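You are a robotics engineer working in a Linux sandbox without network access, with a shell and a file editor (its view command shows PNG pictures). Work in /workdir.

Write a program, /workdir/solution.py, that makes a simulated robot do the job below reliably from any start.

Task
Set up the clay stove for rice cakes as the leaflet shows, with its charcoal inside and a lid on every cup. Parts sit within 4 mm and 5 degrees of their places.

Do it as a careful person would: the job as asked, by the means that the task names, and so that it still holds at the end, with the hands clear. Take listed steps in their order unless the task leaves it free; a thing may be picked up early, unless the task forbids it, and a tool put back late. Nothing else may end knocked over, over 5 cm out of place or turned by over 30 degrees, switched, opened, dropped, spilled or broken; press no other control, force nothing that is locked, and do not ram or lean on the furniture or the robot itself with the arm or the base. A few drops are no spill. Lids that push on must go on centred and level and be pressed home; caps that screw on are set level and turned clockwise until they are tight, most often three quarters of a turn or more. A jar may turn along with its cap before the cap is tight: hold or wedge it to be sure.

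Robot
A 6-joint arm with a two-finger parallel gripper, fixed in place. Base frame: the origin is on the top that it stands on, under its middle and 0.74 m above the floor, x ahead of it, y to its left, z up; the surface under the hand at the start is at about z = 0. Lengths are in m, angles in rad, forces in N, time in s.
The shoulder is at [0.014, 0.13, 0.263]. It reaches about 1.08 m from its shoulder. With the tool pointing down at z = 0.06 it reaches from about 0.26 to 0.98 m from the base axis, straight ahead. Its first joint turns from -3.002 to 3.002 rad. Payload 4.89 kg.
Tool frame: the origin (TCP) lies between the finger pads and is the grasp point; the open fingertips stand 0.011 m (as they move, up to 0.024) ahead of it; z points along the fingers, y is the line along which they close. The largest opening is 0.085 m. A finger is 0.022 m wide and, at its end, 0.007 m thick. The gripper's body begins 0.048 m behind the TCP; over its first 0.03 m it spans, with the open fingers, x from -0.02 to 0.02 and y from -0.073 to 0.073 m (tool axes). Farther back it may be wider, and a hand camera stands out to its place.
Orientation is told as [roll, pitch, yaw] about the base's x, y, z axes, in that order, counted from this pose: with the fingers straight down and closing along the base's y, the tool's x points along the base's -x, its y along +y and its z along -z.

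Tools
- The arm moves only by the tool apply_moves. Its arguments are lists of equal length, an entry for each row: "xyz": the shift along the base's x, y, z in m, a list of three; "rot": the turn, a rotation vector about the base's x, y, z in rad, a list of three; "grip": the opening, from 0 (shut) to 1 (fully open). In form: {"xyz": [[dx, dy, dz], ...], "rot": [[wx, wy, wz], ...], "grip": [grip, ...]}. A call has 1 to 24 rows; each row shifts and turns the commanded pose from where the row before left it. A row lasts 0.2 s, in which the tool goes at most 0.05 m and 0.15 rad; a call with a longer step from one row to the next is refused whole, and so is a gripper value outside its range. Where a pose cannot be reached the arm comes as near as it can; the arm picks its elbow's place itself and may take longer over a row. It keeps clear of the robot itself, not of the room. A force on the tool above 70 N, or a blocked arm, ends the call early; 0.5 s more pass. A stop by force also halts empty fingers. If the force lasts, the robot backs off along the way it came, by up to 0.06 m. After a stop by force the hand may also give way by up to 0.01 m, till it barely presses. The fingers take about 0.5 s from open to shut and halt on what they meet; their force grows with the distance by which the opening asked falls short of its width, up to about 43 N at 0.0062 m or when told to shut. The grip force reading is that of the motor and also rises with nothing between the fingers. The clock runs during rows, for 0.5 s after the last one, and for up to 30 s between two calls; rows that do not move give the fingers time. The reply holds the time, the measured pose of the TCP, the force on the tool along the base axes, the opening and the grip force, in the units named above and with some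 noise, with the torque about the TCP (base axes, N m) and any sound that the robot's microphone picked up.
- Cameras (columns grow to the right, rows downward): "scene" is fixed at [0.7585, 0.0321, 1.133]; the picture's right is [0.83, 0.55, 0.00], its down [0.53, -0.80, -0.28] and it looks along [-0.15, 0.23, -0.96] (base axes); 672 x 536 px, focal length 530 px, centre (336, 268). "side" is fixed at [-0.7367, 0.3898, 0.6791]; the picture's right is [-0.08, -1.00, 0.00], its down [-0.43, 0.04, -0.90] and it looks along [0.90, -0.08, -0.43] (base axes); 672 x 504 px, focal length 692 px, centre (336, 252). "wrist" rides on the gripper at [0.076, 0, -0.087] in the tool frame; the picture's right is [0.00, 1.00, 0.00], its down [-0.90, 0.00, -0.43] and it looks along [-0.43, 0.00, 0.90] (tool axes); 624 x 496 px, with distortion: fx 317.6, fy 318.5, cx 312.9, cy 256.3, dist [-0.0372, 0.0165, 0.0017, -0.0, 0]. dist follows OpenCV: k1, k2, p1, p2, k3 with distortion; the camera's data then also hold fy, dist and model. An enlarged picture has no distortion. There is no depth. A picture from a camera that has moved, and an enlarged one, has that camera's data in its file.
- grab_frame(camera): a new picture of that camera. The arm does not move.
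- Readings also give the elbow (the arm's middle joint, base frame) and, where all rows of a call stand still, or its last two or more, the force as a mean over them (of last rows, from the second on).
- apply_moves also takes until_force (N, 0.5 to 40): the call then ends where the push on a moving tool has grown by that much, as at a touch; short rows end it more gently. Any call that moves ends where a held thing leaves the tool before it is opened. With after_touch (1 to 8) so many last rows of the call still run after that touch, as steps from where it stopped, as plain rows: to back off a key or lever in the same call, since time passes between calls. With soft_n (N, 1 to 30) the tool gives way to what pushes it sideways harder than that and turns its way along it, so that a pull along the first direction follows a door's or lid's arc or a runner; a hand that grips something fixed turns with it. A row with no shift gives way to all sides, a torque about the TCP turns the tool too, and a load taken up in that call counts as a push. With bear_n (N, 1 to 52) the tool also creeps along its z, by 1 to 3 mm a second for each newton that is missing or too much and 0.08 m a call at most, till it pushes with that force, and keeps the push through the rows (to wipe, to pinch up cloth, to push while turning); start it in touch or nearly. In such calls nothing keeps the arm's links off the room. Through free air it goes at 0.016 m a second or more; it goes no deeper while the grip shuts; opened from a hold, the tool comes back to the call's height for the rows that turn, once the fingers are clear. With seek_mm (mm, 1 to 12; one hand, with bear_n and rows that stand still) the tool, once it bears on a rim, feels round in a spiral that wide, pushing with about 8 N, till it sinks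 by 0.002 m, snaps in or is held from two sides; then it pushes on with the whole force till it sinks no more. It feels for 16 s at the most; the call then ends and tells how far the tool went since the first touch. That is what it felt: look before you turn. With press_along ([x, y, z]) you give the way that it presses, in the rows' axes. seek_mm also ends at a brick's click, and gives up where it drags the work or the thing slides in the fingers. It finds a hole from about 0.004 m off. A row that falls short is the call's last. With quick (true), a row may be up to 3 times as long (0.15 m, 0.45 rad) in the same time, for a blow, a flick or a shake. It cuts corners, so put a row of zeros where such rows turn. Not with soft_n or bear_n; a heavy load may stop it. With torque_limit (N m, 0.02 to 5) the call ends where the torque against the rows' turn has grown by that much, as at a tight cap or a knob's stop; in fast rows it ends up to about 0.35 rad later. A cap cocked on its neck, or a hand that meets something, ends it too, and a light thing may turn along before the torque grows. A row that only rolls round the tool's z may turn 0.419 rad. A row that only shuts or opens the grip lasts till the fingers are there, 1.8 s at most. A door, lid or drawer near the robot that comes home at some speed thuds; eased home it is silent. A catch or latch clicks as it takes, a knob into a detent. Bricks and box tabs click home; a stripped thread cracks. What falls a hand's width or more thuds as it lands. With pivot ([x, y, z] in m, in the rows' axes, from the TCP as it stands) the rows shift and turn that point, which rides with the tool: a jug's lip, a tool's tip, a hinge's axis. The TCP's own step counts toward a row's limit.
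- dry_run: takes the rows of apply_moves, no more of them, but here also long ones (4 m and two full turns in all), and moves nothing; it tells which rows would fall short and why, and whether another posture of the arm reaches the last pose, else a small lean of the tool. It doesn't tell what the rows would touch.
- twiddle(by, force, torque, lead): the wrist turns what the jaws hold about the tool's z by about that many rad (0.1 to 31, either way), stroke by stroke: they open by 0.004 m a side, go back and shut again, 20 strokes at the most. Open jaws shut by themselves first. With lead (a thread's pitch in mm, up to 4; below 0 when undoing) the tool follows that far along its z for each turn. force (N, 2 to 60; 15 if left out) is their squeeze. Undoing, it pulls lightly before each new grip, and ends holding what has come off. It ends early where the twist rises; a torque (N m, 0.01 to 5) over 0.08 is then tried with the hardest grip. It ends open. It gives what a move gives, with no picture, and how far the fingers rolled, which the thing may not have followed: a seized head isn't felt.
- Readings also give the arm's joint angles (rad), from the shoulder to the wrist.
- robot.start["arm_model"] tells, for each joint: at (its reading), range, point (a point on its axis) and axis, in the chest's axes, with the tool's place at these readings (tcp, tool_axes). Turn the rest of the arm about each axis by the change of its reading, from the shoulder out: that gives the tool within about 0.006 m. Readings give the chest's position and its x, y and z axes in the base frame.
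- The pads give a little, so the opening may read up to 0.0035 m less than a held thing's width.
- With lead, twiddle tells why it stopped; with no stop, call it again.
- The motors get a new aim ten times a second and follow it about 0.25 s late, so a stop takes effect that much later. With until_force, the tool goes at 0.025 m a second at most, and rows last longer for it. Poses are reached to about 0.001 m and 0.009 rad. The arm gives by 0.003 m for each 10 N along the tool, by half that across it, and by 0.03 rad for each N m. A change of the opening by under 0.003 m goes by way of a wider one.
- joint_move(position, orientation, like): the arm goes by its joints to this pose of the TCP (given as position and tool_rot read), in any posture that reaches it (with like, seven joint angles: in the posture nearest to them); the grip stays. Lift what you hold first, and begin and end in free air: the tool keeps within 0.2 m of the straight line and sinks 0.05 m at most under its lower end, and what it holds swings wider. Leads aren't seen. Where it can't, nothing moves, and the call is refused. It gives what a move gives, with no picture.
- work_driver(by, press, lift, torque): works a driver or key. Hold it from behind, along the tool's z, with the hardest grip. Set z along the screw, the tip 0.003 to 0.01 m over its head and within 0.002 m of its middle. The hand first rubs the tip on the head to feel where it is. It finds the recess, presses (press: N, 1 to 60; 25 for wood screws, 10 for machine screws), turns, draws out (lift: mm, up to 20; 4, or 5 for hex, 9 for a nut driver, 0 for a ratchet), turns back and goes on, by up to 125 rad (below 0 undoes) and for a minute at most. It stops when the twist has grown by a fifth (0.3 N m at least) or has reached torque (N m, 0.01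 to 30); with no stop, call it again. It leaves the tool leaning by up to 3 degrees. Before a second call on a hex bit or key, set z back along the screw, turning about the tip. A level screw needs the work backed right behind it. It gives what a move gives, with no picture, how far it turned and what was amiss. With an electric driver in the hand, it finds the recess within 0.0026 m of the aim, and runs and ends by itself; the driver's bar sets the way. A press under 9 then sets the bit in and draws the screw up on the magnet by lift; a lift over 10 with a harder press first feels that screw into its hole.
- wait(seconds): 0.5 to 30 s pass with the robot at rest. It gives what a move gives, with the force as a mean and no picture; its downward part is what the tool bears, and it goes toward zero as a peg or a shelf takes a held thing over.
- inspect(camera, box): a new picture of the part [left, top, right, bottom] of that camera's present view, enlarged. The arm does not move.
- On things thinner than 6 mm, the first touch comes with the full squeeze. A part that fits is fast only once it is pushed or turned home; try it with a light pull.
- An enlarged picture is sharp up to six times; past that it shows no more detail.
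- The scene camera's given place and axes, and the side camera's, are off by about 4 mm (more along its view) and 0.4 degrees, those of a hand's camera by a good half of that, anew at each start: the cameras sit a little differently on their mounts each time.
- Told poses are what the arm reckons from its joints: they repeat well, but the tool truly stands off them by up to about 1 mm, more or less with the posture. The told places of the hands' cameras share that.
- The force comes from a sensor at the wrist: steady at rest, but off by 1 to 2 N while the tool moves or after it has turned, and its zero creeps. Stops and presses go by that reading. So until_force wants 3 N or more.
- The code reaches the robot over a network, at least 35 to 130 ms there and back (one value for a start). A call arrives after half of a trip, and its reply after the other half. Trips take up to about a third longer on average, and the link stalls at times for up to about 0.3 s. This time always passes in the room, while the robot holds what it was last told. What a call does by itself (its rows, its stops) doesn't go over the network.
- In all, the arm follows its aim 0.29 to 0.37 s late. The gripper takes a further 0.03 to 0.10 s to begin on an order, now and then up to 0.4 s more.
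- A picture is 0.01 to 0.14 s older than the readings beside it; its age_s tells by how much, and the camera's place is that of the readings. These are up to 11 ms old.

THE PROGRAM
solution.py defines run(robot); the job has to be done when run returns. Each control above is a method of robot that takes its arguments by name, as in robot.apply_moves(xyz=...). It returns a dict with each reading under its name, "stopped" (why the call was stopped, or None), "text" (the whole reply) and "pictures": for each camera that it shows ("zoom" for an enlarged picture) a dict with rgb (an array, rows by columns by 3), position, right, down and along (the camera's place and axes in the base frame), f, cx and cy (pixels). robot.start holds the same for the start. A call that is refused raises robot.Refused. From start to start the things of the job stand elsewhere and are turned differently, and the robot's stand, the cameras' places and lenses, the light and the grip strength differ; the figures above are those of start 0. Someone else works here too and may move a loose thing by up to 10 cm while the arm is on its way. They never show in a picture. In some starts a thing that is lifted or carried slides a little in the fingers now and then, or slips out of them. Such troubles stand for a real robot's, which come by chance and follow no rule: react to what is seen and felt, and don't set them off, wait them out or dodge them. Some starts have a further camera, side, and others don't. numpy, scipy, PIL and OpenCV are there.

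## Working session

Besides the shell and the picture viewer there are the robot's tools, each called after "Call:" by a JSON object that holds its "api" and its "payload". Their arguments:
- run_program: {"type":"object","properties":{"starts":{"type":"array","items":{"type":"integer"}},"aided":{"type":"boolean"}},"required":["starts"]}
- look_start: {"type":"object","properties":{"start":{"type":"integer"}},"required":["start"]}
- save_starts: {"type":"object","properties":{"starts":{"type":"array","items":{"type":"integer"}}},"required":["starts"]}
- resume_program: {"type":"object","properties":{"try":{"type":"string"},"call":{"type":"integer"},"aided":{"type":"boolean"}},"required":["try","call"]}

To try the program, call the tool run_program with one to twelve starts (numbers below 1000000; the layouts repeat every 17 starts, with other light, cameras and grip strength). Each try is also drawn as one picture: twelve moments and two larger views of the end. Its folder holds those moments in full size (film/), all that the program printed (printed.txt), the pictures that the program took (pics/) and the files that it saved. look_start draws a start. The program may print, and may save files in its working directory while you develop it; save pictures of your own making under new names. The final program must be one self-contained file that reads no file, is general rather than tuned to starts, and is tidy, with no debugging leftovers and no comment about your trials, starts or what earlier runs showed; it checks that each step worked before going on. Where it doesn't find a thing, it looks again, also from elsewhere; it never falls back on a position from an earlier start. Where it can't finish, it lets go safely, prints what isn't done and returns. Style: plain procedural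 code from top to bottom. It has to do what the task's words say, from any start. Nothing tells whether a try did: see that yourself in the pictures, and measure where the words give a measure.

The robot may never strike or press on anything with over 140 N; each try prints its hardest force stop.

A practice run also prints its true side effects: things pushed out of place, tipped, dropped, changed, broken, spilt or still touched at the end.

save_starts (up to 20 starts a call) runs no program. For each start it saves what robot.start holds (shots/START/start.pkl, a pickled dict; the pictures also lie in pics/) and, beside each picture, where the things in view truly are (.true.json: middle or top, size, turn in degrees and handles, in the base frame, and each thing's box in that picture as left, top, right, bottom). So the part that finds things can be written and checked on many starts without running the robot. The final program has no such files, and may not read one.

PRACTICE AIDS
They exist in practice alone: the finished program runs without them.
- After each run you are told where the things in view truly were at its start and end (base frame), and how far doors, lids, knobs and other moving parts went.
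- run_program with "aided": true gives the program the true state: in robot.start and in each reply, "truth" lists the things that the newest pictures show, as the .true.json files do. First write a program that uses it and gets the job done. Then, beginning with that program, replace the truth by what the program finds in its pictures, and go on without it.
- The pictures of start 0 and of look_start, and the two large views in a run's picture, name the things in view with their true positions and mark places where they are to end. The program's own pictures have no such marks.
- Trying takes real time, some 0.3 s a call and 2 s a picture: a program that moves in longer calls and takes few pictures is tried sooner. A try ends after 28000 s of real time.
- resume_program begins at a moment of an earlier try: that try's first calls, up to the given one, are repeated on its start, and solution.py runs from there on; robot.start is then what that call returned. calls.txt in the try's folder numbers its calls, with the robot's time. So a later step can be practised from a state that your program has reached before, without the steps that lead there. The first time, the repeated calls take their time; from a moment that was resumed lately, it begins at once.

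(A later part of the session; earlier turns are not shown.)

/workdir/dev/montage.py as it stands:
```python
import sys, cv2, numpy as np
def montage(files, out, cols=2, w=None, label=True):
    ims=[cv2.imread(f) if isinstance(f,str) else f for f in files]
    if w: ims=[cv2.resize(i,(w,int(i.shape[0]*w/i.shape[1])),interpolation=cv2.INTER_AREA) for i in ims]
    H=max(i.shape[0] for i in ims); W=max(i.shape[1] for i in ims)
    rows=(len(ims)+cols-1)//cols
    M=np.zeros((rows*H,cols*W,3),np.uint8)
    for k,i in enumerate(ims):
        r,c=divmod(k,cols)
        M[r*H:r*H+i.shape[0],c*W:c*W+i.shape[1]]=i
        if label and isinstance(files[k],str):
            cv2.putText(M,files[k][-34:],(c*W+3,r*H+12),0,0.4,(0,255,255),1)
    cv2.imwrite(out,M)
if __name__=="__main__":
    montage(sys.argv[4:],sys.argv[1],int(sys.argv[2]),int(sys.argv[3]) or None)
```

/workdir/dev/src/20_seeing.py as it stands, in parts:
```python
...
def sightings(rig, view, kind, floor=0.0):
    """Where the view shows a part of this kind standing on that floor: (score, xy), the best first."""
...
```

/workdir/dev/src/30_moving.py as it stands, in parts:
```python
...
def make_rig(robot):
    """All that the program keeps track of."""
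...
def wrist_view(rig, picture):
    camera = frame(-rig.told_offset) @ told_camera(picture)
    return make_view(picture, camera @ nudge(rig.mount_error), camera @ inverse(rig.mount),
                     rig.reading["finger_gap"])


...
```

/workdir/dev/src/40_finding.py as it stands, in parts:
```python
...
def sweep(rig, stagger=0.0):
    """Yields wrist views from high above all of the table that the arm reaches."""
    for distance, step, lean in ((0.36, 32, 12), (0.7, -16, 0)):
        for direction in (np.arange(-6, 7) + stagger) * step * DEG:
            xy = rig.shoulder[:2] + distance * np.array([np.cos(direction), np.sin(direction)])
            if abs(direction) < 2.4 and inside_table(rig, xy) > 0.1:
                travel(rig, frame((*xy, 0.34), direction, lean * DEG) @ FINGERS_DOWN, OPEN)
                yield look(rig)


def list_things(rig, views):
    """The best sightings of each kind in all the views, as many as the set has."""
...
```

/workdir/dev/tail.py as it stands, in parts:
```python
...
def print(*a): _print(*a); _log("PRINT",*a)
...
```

```bash
cd /workdir && cat dev/src/50_steps.py dev/tail.py dev/build.sh dev/vt.py
```

```text
# ---------------------------------------------------------------- taking and putting

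LOOK_RISE = 0.055


def grasp_pose(part, turn, lean, aside=0.0):
    """The hand on the part: turned about the part's axis, and leaning about the line between the pads."""
    kind = KINDS[part.kind]
    tips = kind.band[0] * MM + 0.01 * abs(np.sin(lean))
    middle = (tips + kind.band[1] * MM) / 2
    back = fingertip(kind.width * MM) - (middle - tips) / np.cos(lean)
    return part.pose @ frame(yaw=turn) @ frame((0, aside, middle), pitch=lean) @ frame((0, 0, back)) @ FINGERS_DOWN


def plan_grasp(rig, part):
    leans = (0, 6, -6, 12, -12, 17, -17, 22, -22, 27, -27, 32, -32, 37, -37, 44)
    if part.kind == "plate":
        grips = [(turn, 0, 0.036 if turn % 72 else -0.036) for turn in range(0, 360, 36)]
    elif part.kind == "door":
        grips = [(90, -7, 0)]
    else:
        grips = [(turn, lean, 0) for turn in range(0, 360, 10) for lean in leans]
    direction, options = bearing(rig, part.pose[:3, 3])[1], []
    for turn, lean, aside in grips:
        hand = grasp_pose(part, turn * DEG, lean * DEG, aside)
        options.append((abs(lean) / 12 + abs(wrapped(yaw_of(hand @ FINGERS_DOWN) - direction)) / 2, hand))
    return choose(rig, options, KINDS[part.kind].opening * MM, LOOK_RISE + 0.01, but=part)


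def holding(rig):
    return rig.load is not None and abs(rig.reading["finger_gap"] / MM + 1 - KINDS[rig.load.kind].width) < 4.5


def take(rig, part):
    """Looks at the part from just above it till it is where it was expected, then grips it."""
    kind = KINDS[part.kind]
    for _ in range(6):
        if kind.ways and not part.measured:
            locate(rig, part)
        grasp, expected = plan_grasp(rig, part), part.pose
        travel(rig, raised(grasp, LOOK_RISE), kind.opening * MM)
        update_places(rig, look(rig), [name for name in KINDS if name != part.kind or not kind.ways])
        if not measure(rig, part):
            search(rig, part)
        elif apart(part.pose, expected) < 0.006 and np.linalg.norm(turn_between(expected, part.pose)) < 0.1:
            break
    else:
        raise Trouble(f"the {part.kind} does not keep still")
    grasp = part.pose @ inverse(expected) @ grasp
    depth = (kind.height - kind.band[0] + 8) * MM
    move(rig, raised(grasp, depth))
    if lower(rig, depth, 5, slow=0.003) and rig.aim[2, 3] > grasp[2, 3] + 0.002:
        part.measured = False
        raise Trouble(f"the fingers met something on their way to the {part.kind}")
    set_fingers(rig, 0.0)
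    rig.load, rig.held = part, inverse(hand_of(rig.reading)) @ part.pose
    if not holding(rig):
        raise Trouble(f"the fingers missed the {part.kind}")


def leave_stand(rig):
    """Draws the load out from under the edge of the robot's stand before it is lifted high."""
    pose = rig.aim @ rig.held
    away = pose[:2, 3] - np.clip(pose[:2, 3], STAND.low, STAND.high)
    lacking = KINDS[rig.load.kind].radius * MM + 0.025 - np.linalg.norm(away)
    if lacking > 0:
        shift = frame((*(lacking * unit(away)), 0))
        tubes = obstacles(rig)
        near = np.linalg.norm(tubes[:, :2] - (shift @ pose)[:2, 3], axis=1) - tubes[:, 3]
        lifted = raised(rig.aim, 0.007 + tubes[near < KINDS[rig.load.kind].radius * MM + 0.006, 4].max(initial=0.003))
        move(rig, lifted, shift @ lifted)


def check_load(rig):
    """Measures how the load sits in the fingers now."""
    kind = KINDS[rig.load.kind]
    if not holding(rig):
        raise Trouble(f"the {rig.load.kind} has slipped out")
    view = look_at(rig, carried(rig.aim @ rig.held, (0, 0, kind.height * MM / 2)),
                   (max(kind.radius, kind.height / 2) + 14) * MM)
    pads = view.hand @ frame((0, 0, fingertip(view.gap) - (kind.band[1] - kind.band[0]) * MM / 2))
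    pose, backing = fit(view, kind.shape, view.hand @ rig.held,
                        (6 * MM, 2 * MM, 6 * MM, 3 * DEG, 10 * DEG, 3 * DEG), pads)
    if backing < 0.45:
        raise Trouble(f"the {rig.load.kind} does not sit in the fingers as it did")
    rig.held = inverse(view.hand) @ pose


def hand_for(rig, target, yaw):
    """The hand's pose that holds the load on the target, with the hand's yaw as near to this one as may be."""
    ways = KINDS[rig.load.kind].ways
    turn = wrapped(yaw - yaw_of(target @ inverse(rig.held) @ FINGERS_DOWN))
    if ways:
        turn -= wrapped(turn, TURN / ways)
    return target @ frame(yaw=turn) @ inverse(rig.held)


def let_go(rig):
    part = rig.load
    part.pose = hand_of(rig.reading) @ rig.held
    set_fingers(rig, KINDS[part.kind].opening * MM)
    rig.load = None
    move(rig, raised(rig.aim, LOOK_RISE))


def put(rig, target, sink):
    """Carries the load over the target, lowers it till it rests there and lets go."""
    kind = KINDS[rig.load.kind]
    yaw, depth = hand_angles(rig, rig.aim)[0], sink + 0.008
    hands = [hand_for(rig, target, yaw + turn) for turn in np.arange(kind.ways or 36) * TURN / (kind.ways or 36)]
    hand = choose(rig, [(abs(hand_angles(rig, hand)[0] - yaw) / 2, hand) for hand in hands],
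                  kind.opening * MM, depth + LOOK_RISE)
    yaw = hand_angles(rig, hand)[0]
    travel(rig, raised(hand, depth + 0.01))
    for x, y in ((0, 0), (0, 0), (0, 1), (0, -1), (1, 0), (-1, 0)):
        check_load(rig)
        hand = hand_for(rig, target @ frame((1.2 * x * MM, 1.2 * y * MM, 0)), yaw)
        move(rig, raised(hand, depth))
        lower(rig, depth + 0.003, 4, slow=0.006)
        if rig.reading["position"][2] < hand[2, 3] + 0.003:
            let_go(rig)
            return
        move(rig, raised(hand, depth + 0.004))
    raise Trouble(f"the {rig.load.kind} does not go down into its place")


def free_spot(rig, part):
    """A clear place on the table near the hand, where the hand can stand upright."""
    tubes, here, rated = obstacles(rig), rig.aim[:2, 3], []
    for xy in GRID[::7, ::7].reshape(-1, 2):
        radius = KINDS[part.kind].radius * MM
        if 0.32 < bearing(rig, xy)[0] < 0.85 and inside_table(rig, xy) > radius + 0.05:
            room = clearance(rig, np.array([[*xy, 0, radius]]), tubes)
            rated.append((np.linalg.norm(xy - here) + 30 * max(0, 0.03 - room), *xy))
    return frame((*min(rated)[1:], 0))


def park(rig):
    """Sets the load down on the table; the door goes back into its holder."""
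    if rig.load.kind == "door":
        put(rig, rig.holder, 0.012)
    else:
        put(rig, free_spot(rig, rig.load) @ frame(yaw=yaw_of(rig.aim @ rig.held)), 0.002)


def seated(rig, part, target):
    """Measures the part where it was put and tells whether it sits in its place."""
    kind = KINDS[part.kind]
    view = look_at(rig, carried(target, (0, 0, kind.height * MM * 0.7)), (kind.radius + 16) * MM)
    pose, backing = fit(view, DOOR_IN_SLOT if part.kind == "door" else kind.shape, target,
                        spans_of(5, 4, 2 if part.kind == "door" else 6, 6 if kind.ways else 0))
    part.pose, part.measured = (pose, True) if backing > 0.5 else (target, False)
    twist = abs(wrapped(yaw_of(pose) - yaw_of(target))) if kind.ways else 0
    return part.measured and np.linalg.norm(pose[:3, 3] - target[:3, 3]) < 0.003 and max(tilt_of(pose), twist) < 3.5 * DEG


def recover(rig):
    """After a mishap: frees the hand, setting down what it still holds."""
    if rig.load and holding(rig):
        park(rig)
    elif rig.load:
        rig.load.pose, rig.load.measured = frame((*(rig.aim @ rig.held)[:2, 3], 0)), False
        set_fingers(rig, KINDS[rig.load.kind].opening * MM)
        rig.load = None
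    move(rig, raised(rig.aim, 0.03))


def install(rig, part, target):
    """Brings the part to its place, again if it does not sit there."""
    for _ in range(6):
        try:
            take(rig, part)
            leave_stand(rig)
            if part.kind == "grate" and tilt_of(rig.aim @ FINGERS_DOWN) > 19 * DEG:
                park(rig)
                continue
            put(rig, target, KINDS[part.kind].sink * MM)
            part.placed = seated(rig, part, target)
            if part.placed:
                return
            print(f"The {part.kind} does not sit right yet.")
        except Trouble as trouble:
            print(f"Trying the {part.kind} again: {trouble}")
            recover(rig)
    raise Trouble(f"the {part.kind} could not be put in its place")


# ---------------------------------------------------------------- the job

def next_part(rig, kind):
    loose = [part for part in rig.parts if part.kind == kind and not part.placed]
    if not loose:
        raise Trouble(f"a {kind} is not to be found")
    return min(loose, key=lambda part: bearing(rig, part.pose[:3, 3])[0])


def level(pose, height):
    return frame((*pose[:2, 3], height), yaw_of(pose))


def run(robot):
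    rig = make_rig(robot)
    survey(rig)
    calibrate(rig)
    measure_stove(rig)
    grate, plate = next_part(rig, "grate"), next_part(rig, "plate")
    install(rig, grate, level(rig.stove, 0.050))
    install(rig, next_part(rig, "charcoal"), level(grate.pose, grate.pose[2, 3] + 0.0096))
    install(rig, next_part(rig, "door"), measure_mouth(rig) @ frame((0, -0.1342, 0.013)))
    install(rig, plate, level(rig.stove, 0.125))
    cups = []
    for hole in CUP_HOLES * MM:
        cups.append(next_part(rig, "cup"))
        install(rig, cups[-1], level(plate.pose @ frame((*hole, 0)), 0.122))
    for cup in cups:
        install(rig, next_part(rig, "lid"), level(cup.pose, 0.140))
    move(rig, raised(rig.aim, 0.1))


# ======================= development logging (not part of the program)
import pickle as _pk, traceback as _tb, sys as _sys, os as _os
_N=[0]; _RIG=[None]; _FITS=[]; _CALLS=[0]
def _d(p): return f"{np.round(p[:3,3]*1000,1).tolist()} yaw {yaw_of(p)/DEG:.1f} tilt {tilt_of(p)/DEG:.1f}"
def _h(p): return f"{np.round(p[:3,3]*1000,1).tolist()} ypr {np.round(Rotation.from_matrix((p@FINGERS_DOWN)[:3,:3]).as_euler('ZYX')/DEG,1).tolist()}"
_LOG=open("log.txt","w")
_print=print
def _log(*a): _print(f"[{_CALLS[0]} {_RIG[0].reading['clock'] if _RIG[0] else 0}]",*a,file=_LOG,flush=True)
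def print(*a): _print(*a); _log("PRINT",*a)
def _overlay(view,shape,pose,txt):
    im=(255*(view.rgb[:,:,::-1]/255)**0.75).astype(np.uint8).copy()
    pts,n=outline(view,shape,pose)
    if len(pts):
        P=carried(pose,pts); d=edge_distances(view,P,n)
        for u,k in zip(project(view,P),d): cv2.circle(im,(int(round(u[0]*8)),int(round(u[1]*8))),12,(255,255,0) if k<2.1 else (255,0,255),-1,cv2.LINE_AA,3)
    cv2.putText(im,txt,(3,490),0,0.7,(0,255,255),2); return im
def _name(shape): return next((k for k,v in globals().items() if v is shape and k.isupper()),"?")
def _report(view,shape,guess,pose,s,who):
    nm=_name(shape)
    _log(f"  fit {who} {nm} s={s:.2f} {_d(pose)} d={np.round((pose-guess)[:3,3]*1000,1).tolist()}")
    _N[0]+=1
    cv2.imwrite(f"f{_CALLS[0]:03d}_{who}_{nm}.jpg",_overlay(view,shape,pose,f"{_CALLS[0]} {who} {s:.2f}"),[1,80])
_fit=fit
def fit(view,shape,guess,*a,**k):
    pose,s=_fit(view,shape,guess,*a,**k); who=_sys._getframe(1).f_code.co_name
    if who[0]!="<" and who!="best_fit": _report(view,shape,guess,pose,s,who)
    return pose,s
_best=best_fit
def best_fit(view,shape,guesses,*a,**k):
    pose,s=_best(view,shape,guesses,*a,**k); _report(view,shape,guesses[0],pose,s,_sys._getframe(1).f_code.co_name.strip("<>")); return pose,s
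def _wrap(name,after):
    f=globals()[name]
    def g(*a,**k):
        r=f(*a,**k); after(r,*a,**k); return r
    globals()[name]=g
def _rd(rig): r=rig.reading; return f"F{r['ft_force']} T{r['ft_torque']} gap {r['finger_gap']} ff {r['finger_force']}"
_wrap("make_rig",lambda r,*a:_RIG.__setitem__(0,r))
_wrap("survey",lambda r,rig:(_log("stove",_d(rig.stove),"leaflet",rig.leaflet is not None and _d(rig.leaflet)),_log([(p.kind,*np.round(p.pose[:2,3]*1000).astype(int).tolist()) for p in rig.parts])))
_wrap("calibrate",lambda r,rig:_log("calib",np.round(rig.mount[:3,3]*1000,2),np.round(rig.told_offset*1000,2),np.round(rig.mount_error*1000,2)))
_wrap("take",lambda r,rig,part,*a:_log("TOOK",part.kind,_h(rig.aim),_rd(rig)))
_wrap("check_load",lambda r,rig:_log("  held",_d(FINGERS_DOWN@rig.held),_rd(rig)))
_wrap("lower",lambda r,rig,*a,**k:_log("  lower",r,_h(hand_of(rig.reading)),"load at "+_d(hand_of(rig.reading)@rig.held) if rig.load else "",_rd(rig)))
_wrap("seated",lambda r,rig,part,t,*a:_log("SEATED" if r else "NOT SEATED",part.kind,_d(inverse(t)@part.pose)))
class _Proxy:
    def __init__(s,r): s._r=r; s.start=r.start; s.Refused=r.Refused; s.calls=[]
    def __getattr__(s,n):
        f=getattr(s._r,n)
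        def g(**k):
            r=f(**k); _CALLS[0]+=1
            s.calls.append((n,k,{a:({c:{x:y for x,y in p.items() if x!="rgb"} for c,p in b.items()} if a=="pictures" else b) for a,b in r.items()}))
            if r.get("stopped") and "as much as was asked" not in r["stopped"] or "sound" in r["text"] or "heard" in r["text"]: _log("!!",n,r["text"].replace("\n"," | "))
            return r
        return g
_run=run
def run(robot):
    p=_Proxy(robot)
    try: _run(p)
    except Exception: print(_tb.format_exc())
    _pk.dump(p.calls,open("calls.pkl","wb")); _pk.dump(robot.start,open("start.pkl","wb"))
#!/bin/bash
cd /workdir/dev; cat src/*.py > ../solution.py; [ "$1" = final ] || cat tail.py ${1:+$1} >> ../solution.py; python3 -m py_compile ../solution.py && wc -l ../solution.py; date
import glob,pickle,json,time,sys
exec(''.join(open(f).read() for f in sorted(glob.glob('/workdir/dev/src/*.py'))))
sys.path.insert(0,'/workdir/dev')
from montage import montage
np.set_printoptions(precision=2,suppress=True,linewidth=200)
def overlay(view,shape,pose,txt=''):
    im=(255*(view.rgb[:,:,::-1]/255)**0.75).astype(np.uint8).copy()
    pts,n=outline(view,shape,pose)
    if len(pts):
        P=carried(pose,pts); d=edge_distances(view,P,n)
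        for u,k in zip(project(view,P),d): cv2.circle(im,(int(round(u[0]*8)),int(round(u[1]*8))),10,(255,255,0) if k<2.1 else (255,0,255),-1,cv2.LINE_AA,3)
    cv2.putText(im,txt,(3,16),0,0.55,(0,255,255),1); return im
def desc(p): return f"{np.round(p[:3,3]*1000,1)} yaw {yaw_of(p)/DEG:.1f} tilt {tilt_of(p)/DEG:.1f}"
```

```bash
cd /workdir && cat runs/007_start0/log.txt; python3 dev/montage.py /tmp/m.jpg 4 480 runs/007_start0/pics/000_scene.png runs/007_start0/pics/00[3-8]_wrist.png runs/007_start0/pics/01[1-8]_wrist.png; head -20 runs/007_start0/calls.txt | cut -c1-200
```

```text
[45 76.6] PRINT Traceback (most recent call last):
  File "solution.py", line 1245, in run
    try: _run(p)
         ~~~~^^^
  File "solution.py", line 1172, in run
    survey(rig)
    ~~~~~~^^^^^
  File "solution.py", line 1222, in g
    r=f(*a,**k); after(r,*a,**k); return r
  File "solution.py", line 827, in survey
    raise Trouble("the stove or the cup plate is not to be found")
<run_path>.Trouble: the stove or the cup plate is not to be found

1 1.0 s apply_moves
2 3.4 s apply_moves
3 3.4 s grab_frame
4 5.8 s apply_moves
5 5.9 s grab_frame
6 8.2 s apply_moves
7 8.3 s grab_frame
8 11.6 s apply_moves
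9 11.7 s grab_frame
10 14.1 s apply_moves
11 14.1 s grab_frame
12 16.5 s apply_moves
13 16.5 s grab_frame
14 18.9 s apply_moves
15 18.9 s grab_frame
16 27.4 s apply_moves
17 27.4 s grab_frame
18 29.8 s apply_moves
19 29.8 s grab_frame
20 32.2 s apply_moves
```

View /tmp/m.jpg

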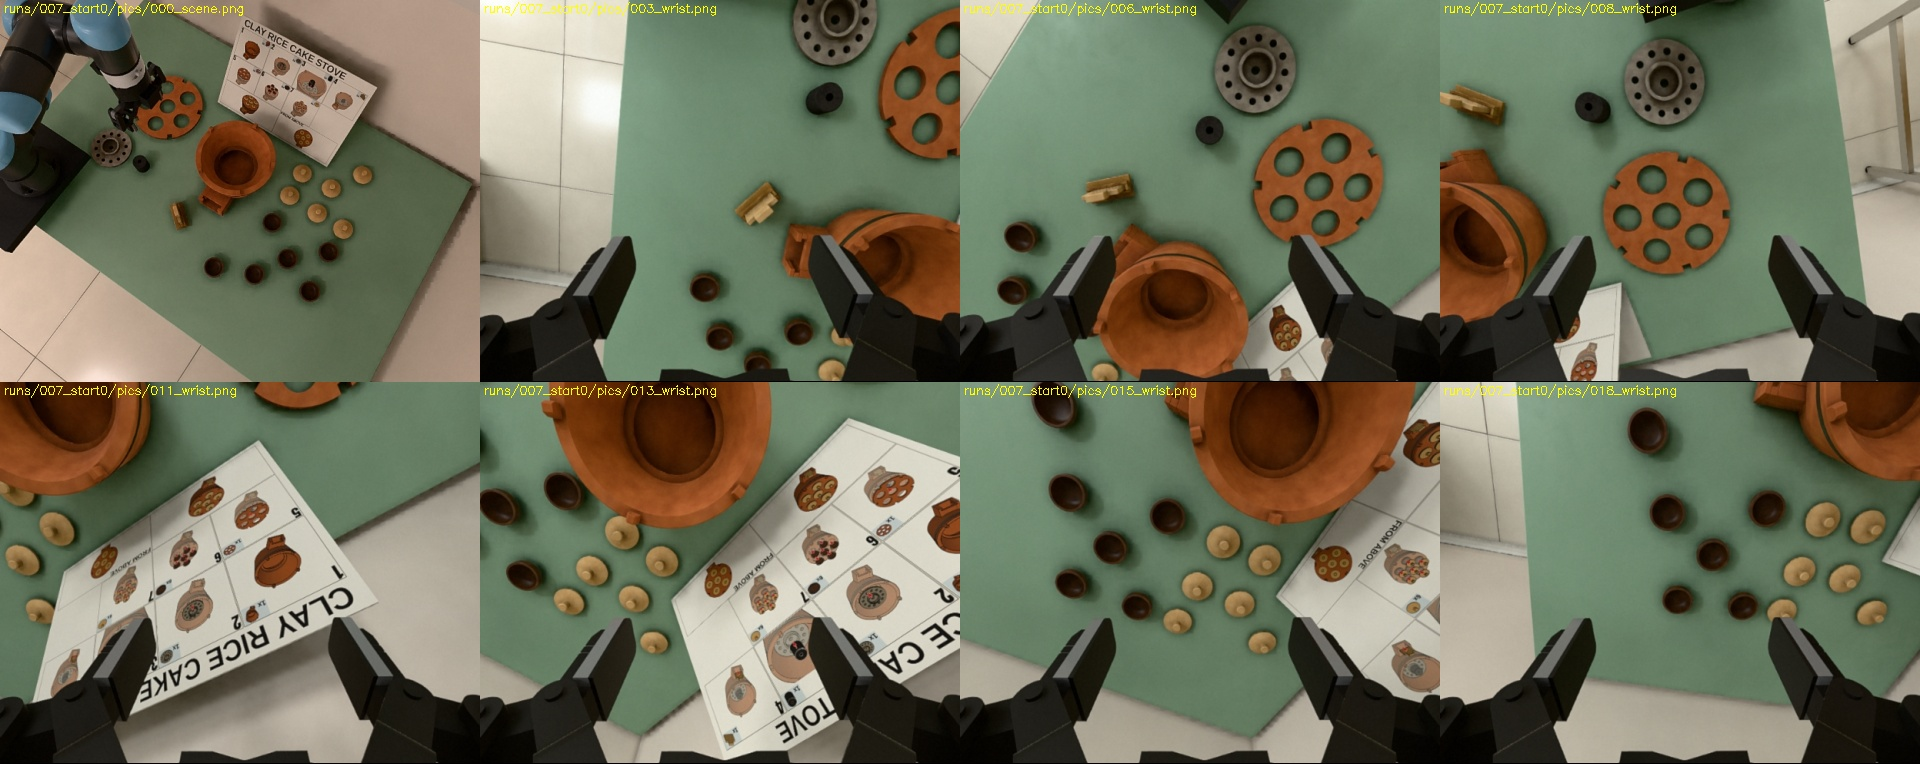

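```bash
cd /workdir/dev && cat >> vt.py <<'EOF'
def load_run(folder):
    """rig + list of (call, view) of a run's pictures"""
    from PIL import Image
    start=pickle.load(open(folder+'/start.pkl','rb')); calls=pickle.load(open(folder+'/calls.pkl','rb'))
    rig=make_rig(Record(start=start)); files=sorted(f for f in glob.glob(folder+'/pics/*.png') if '/000_' not in f)
    out=[];k=0
    for i,(n,a,r) in enumerate(calls):
        if 'position' in r: rig.reading=r
        for c,p in r.get('pictures',{}).items():
            p=dict(p); p['rgb']=np.array(Image.open(files[k]).convert('RGB')); out.append((i+1,c,p,rig.reading,files[k])); k+=1
    return rig,out
EOF
cat > t3.py <<'EOF'
from vt import *
rig,pics=load_run('/workdir/runs/007_start0')
views=[]
for i,c,p,r,f in pics[:8]:
    rig.reading=r; v=wrist_view(rig,p); views.append(v)
    print(i,f[-14:],{k:[(round(s,2),*np.round(xy*1000).astype(int).tolist()) for s,xy in sightings(rig,v,k)] for k in ('stove','plate','grate','charcoal','door')})
print(list_things(rig,views))
EOF
python3 t3.py; wc -l src/*
```

```text
3 /003_wrist.png {'stove': [], 'plate': [], 'grate': [], 'charcoal': [(0.96, 267, 209)], 'door': [(1.0, 462, 140)]}
5 /006_wrist.png {'stove': [], 'plate': [(0.64, 210, 419)], 'grate': [(0.77, 147, 200)], 'charcoal': [(0.94, 267, 206)], 'door': [(0.92, 462, 134)]}
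7 /008_wrist.png {'stove': [], 'plate': [(0.84, 210, 419)], 'grate': [(0.76, 147, 200)], 'charcoal': [(0.94, 273, 203)], 'door': [(0.82, 450, 140)]}
9 /011_wrist.png {'stove': [], 'plate': [], 'grate': [], 'charcoal': [], 'door': [(0.91, 702, 470), (0.77, 789, 479), (0.77, 861, 557)]}
11 /013_wrist.png {'stove': [], 'plate': [], 'grate': [], 'charcoal': [], 'door': [(0.99, 798, 377), (0.92, 705, 464), (0.91, 792, 470), (0.9, 891, 374), (0.8, 855, 566), (0.76, 711, 374)]}
13 /015_wrist.png {'stove': [], 'plate': [], 'grate': [], 'charcoal': [], 'door': [(1.0, 801, 470), (0.99, 798, 371), (0.98, 897, 380), (0.96, 711, 368), (0.92, 702, 461), (0.89, 864, 548)]}
15 /018_wrist.png {'stove': [], 'plate': [], 'grate': [], 'charcoal': [], 'door': [(1.0, 858, 551), (1.0, 801, 464), (0.99, 801, 365), (0.97, 708, 365), (0.9, 699, 452), (0.59, 882, 371)]}
17 /021_wrist.png {'stove': [], 'plate': [(0.59, 210, 416)], 'grate': [(0.63, 147, 200)], 'charcoal': [(0.97, 267, 206)], 'door': [(0.98, 462, 137)]}
{'stove': [], 'plate': [array([0.21, 0.42])], 'grate': [array([0.15, 0.2 ])], 'cup': [array([0.71, 0.28]), array([0.9 , 0.29]), array([0.81, 0.21]), array([0.91, 0.16]), array([0.75, 0.12]), array([0.64, 0.07])], 'lid': [array([0.71, 0.46]), array([0.71, 0.38]), array([0.81, 0.38]), array([0.9 , 0.38]), array([0.8 , 0.47]), array([0.87, 0.57])], 'charcoal': [array([0.27, 0.21])], 'door': [array([0.46, 0.14])]}
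  179 src/10_shapes.py
  253 src/20_seeing.py
  306 src/30_moving.py
  229 src/40_finding.py
  219 src/50_steps.py
 1186 total
```

```bash
cd /workdir/dev && python3 - <<'EOF'
import re
p='src/40_finding.py'; s=open(p).read()
s=s.replace("((0.36, 32, 12), (0.7, -16, 0)):","((0.36, 32, 12), (0.53, -21, 0), (0.72, 19, 0)):")
open(p,'w').write(s)
EOF
./build.sh
```

```text
1247 ../solution.py
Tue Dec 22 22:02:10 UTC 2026
```

Call:
{"api": "run_program", "payload": {"starts": [0]}}

```text
start 0: the program ran to its end; ended at 443 s after 311 calls; force stops 0; side effects: none; picture: runs/008_start0/film.png
truly, at the start (base frame, m): clay stove middle [0.528, 0.338, 0.07], turned 2.0 degrees; fire grate middle [0.149, 0.197, 0.012], turned 8.0 degrees; charcoal briquette middle [0.27, 0.203, 0.023], turned -5.0 degrees; cup plate middle [0.212, 0.415, 0.006], turned 4.0 degrees; clay cup middle [0.641, 0.066, 0.012], turned -3.0 degrees; clay lid middle [0.711, 0.376, 0.016], turned -5.0 degrees; clay cup middle [0.75, 0.114, 0.012], turned 13.0 degrees; clay lid middle [0.81, 0.375, 0.016], turned 25.0 degrees; clay cup middle [0.907, 0.161, 0.012], turned 47.0 degrees; clay lid middle [0.9, 0.375, 0.016], turned 50.0 degrees; clay cup middle [0.712, 0.271, 0.012], turned 111.0 degrees; clay lid middle [0.707, 0.46, 0.016], turned 79.0 degrees; clay cup middle [0.806, 0.205, 0.012], turned 150.0 degrees; clay lid middle [0.807, 0.467, 0.016], turned 98.0 degrees; clay cup middle [0.897, 0.288, 0.012], turned 179.0 degrees; clay lid middle [0.867, 0.56, 0.016], turned 136.0 degrees
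truly, at the end (base frame, m): clay stove middle [0.528, 0.338, 0.07], turned 2.0 degrees; fire grate middle [0.528, 0.354, 0.062], turned 2.0 degrees; charcoal briquette middle [0.528, 0.354, 0.083], turned -5.0 degrees; cup plate middle [0.528, 0.354, 0.131], turned 2.0 degrees; clay cup middle [0.528, 0.355, 0.134], turned -4.0 degrees; clay lid middle [0.528, 0.354, 0.156], turned -5.0 degrees; clay cup middle [0.531, 0.283, 0.134], turned 43.0 degrees; clay lid middle [0.597, 0.334, 0.156], turned 24.0 degrees; clay cup middle [0.485, 0.411, 0.134], turned 37.0 degrees; clay lid middle [0.485, 0.411, 0.156], turned 50.0 degrees; clay cup middle [0.597, 0.334, 0.134], turned 111.0 degrees; clay lid middle [0.531, 0.284, 0.156], turned 79.0 degrees; clay cup middle [0.568, 0.414, 0.134], turned 153.0 degrees; clay lid middle [0.568, 0.414, 0.156], turned 98.0 degrees; clay cup middle [0.461, 0.33, 0.134], turned 180.0 degrees; clay lid middle [0.462, 0.331, 0.156], turned 136.0 degrees
```

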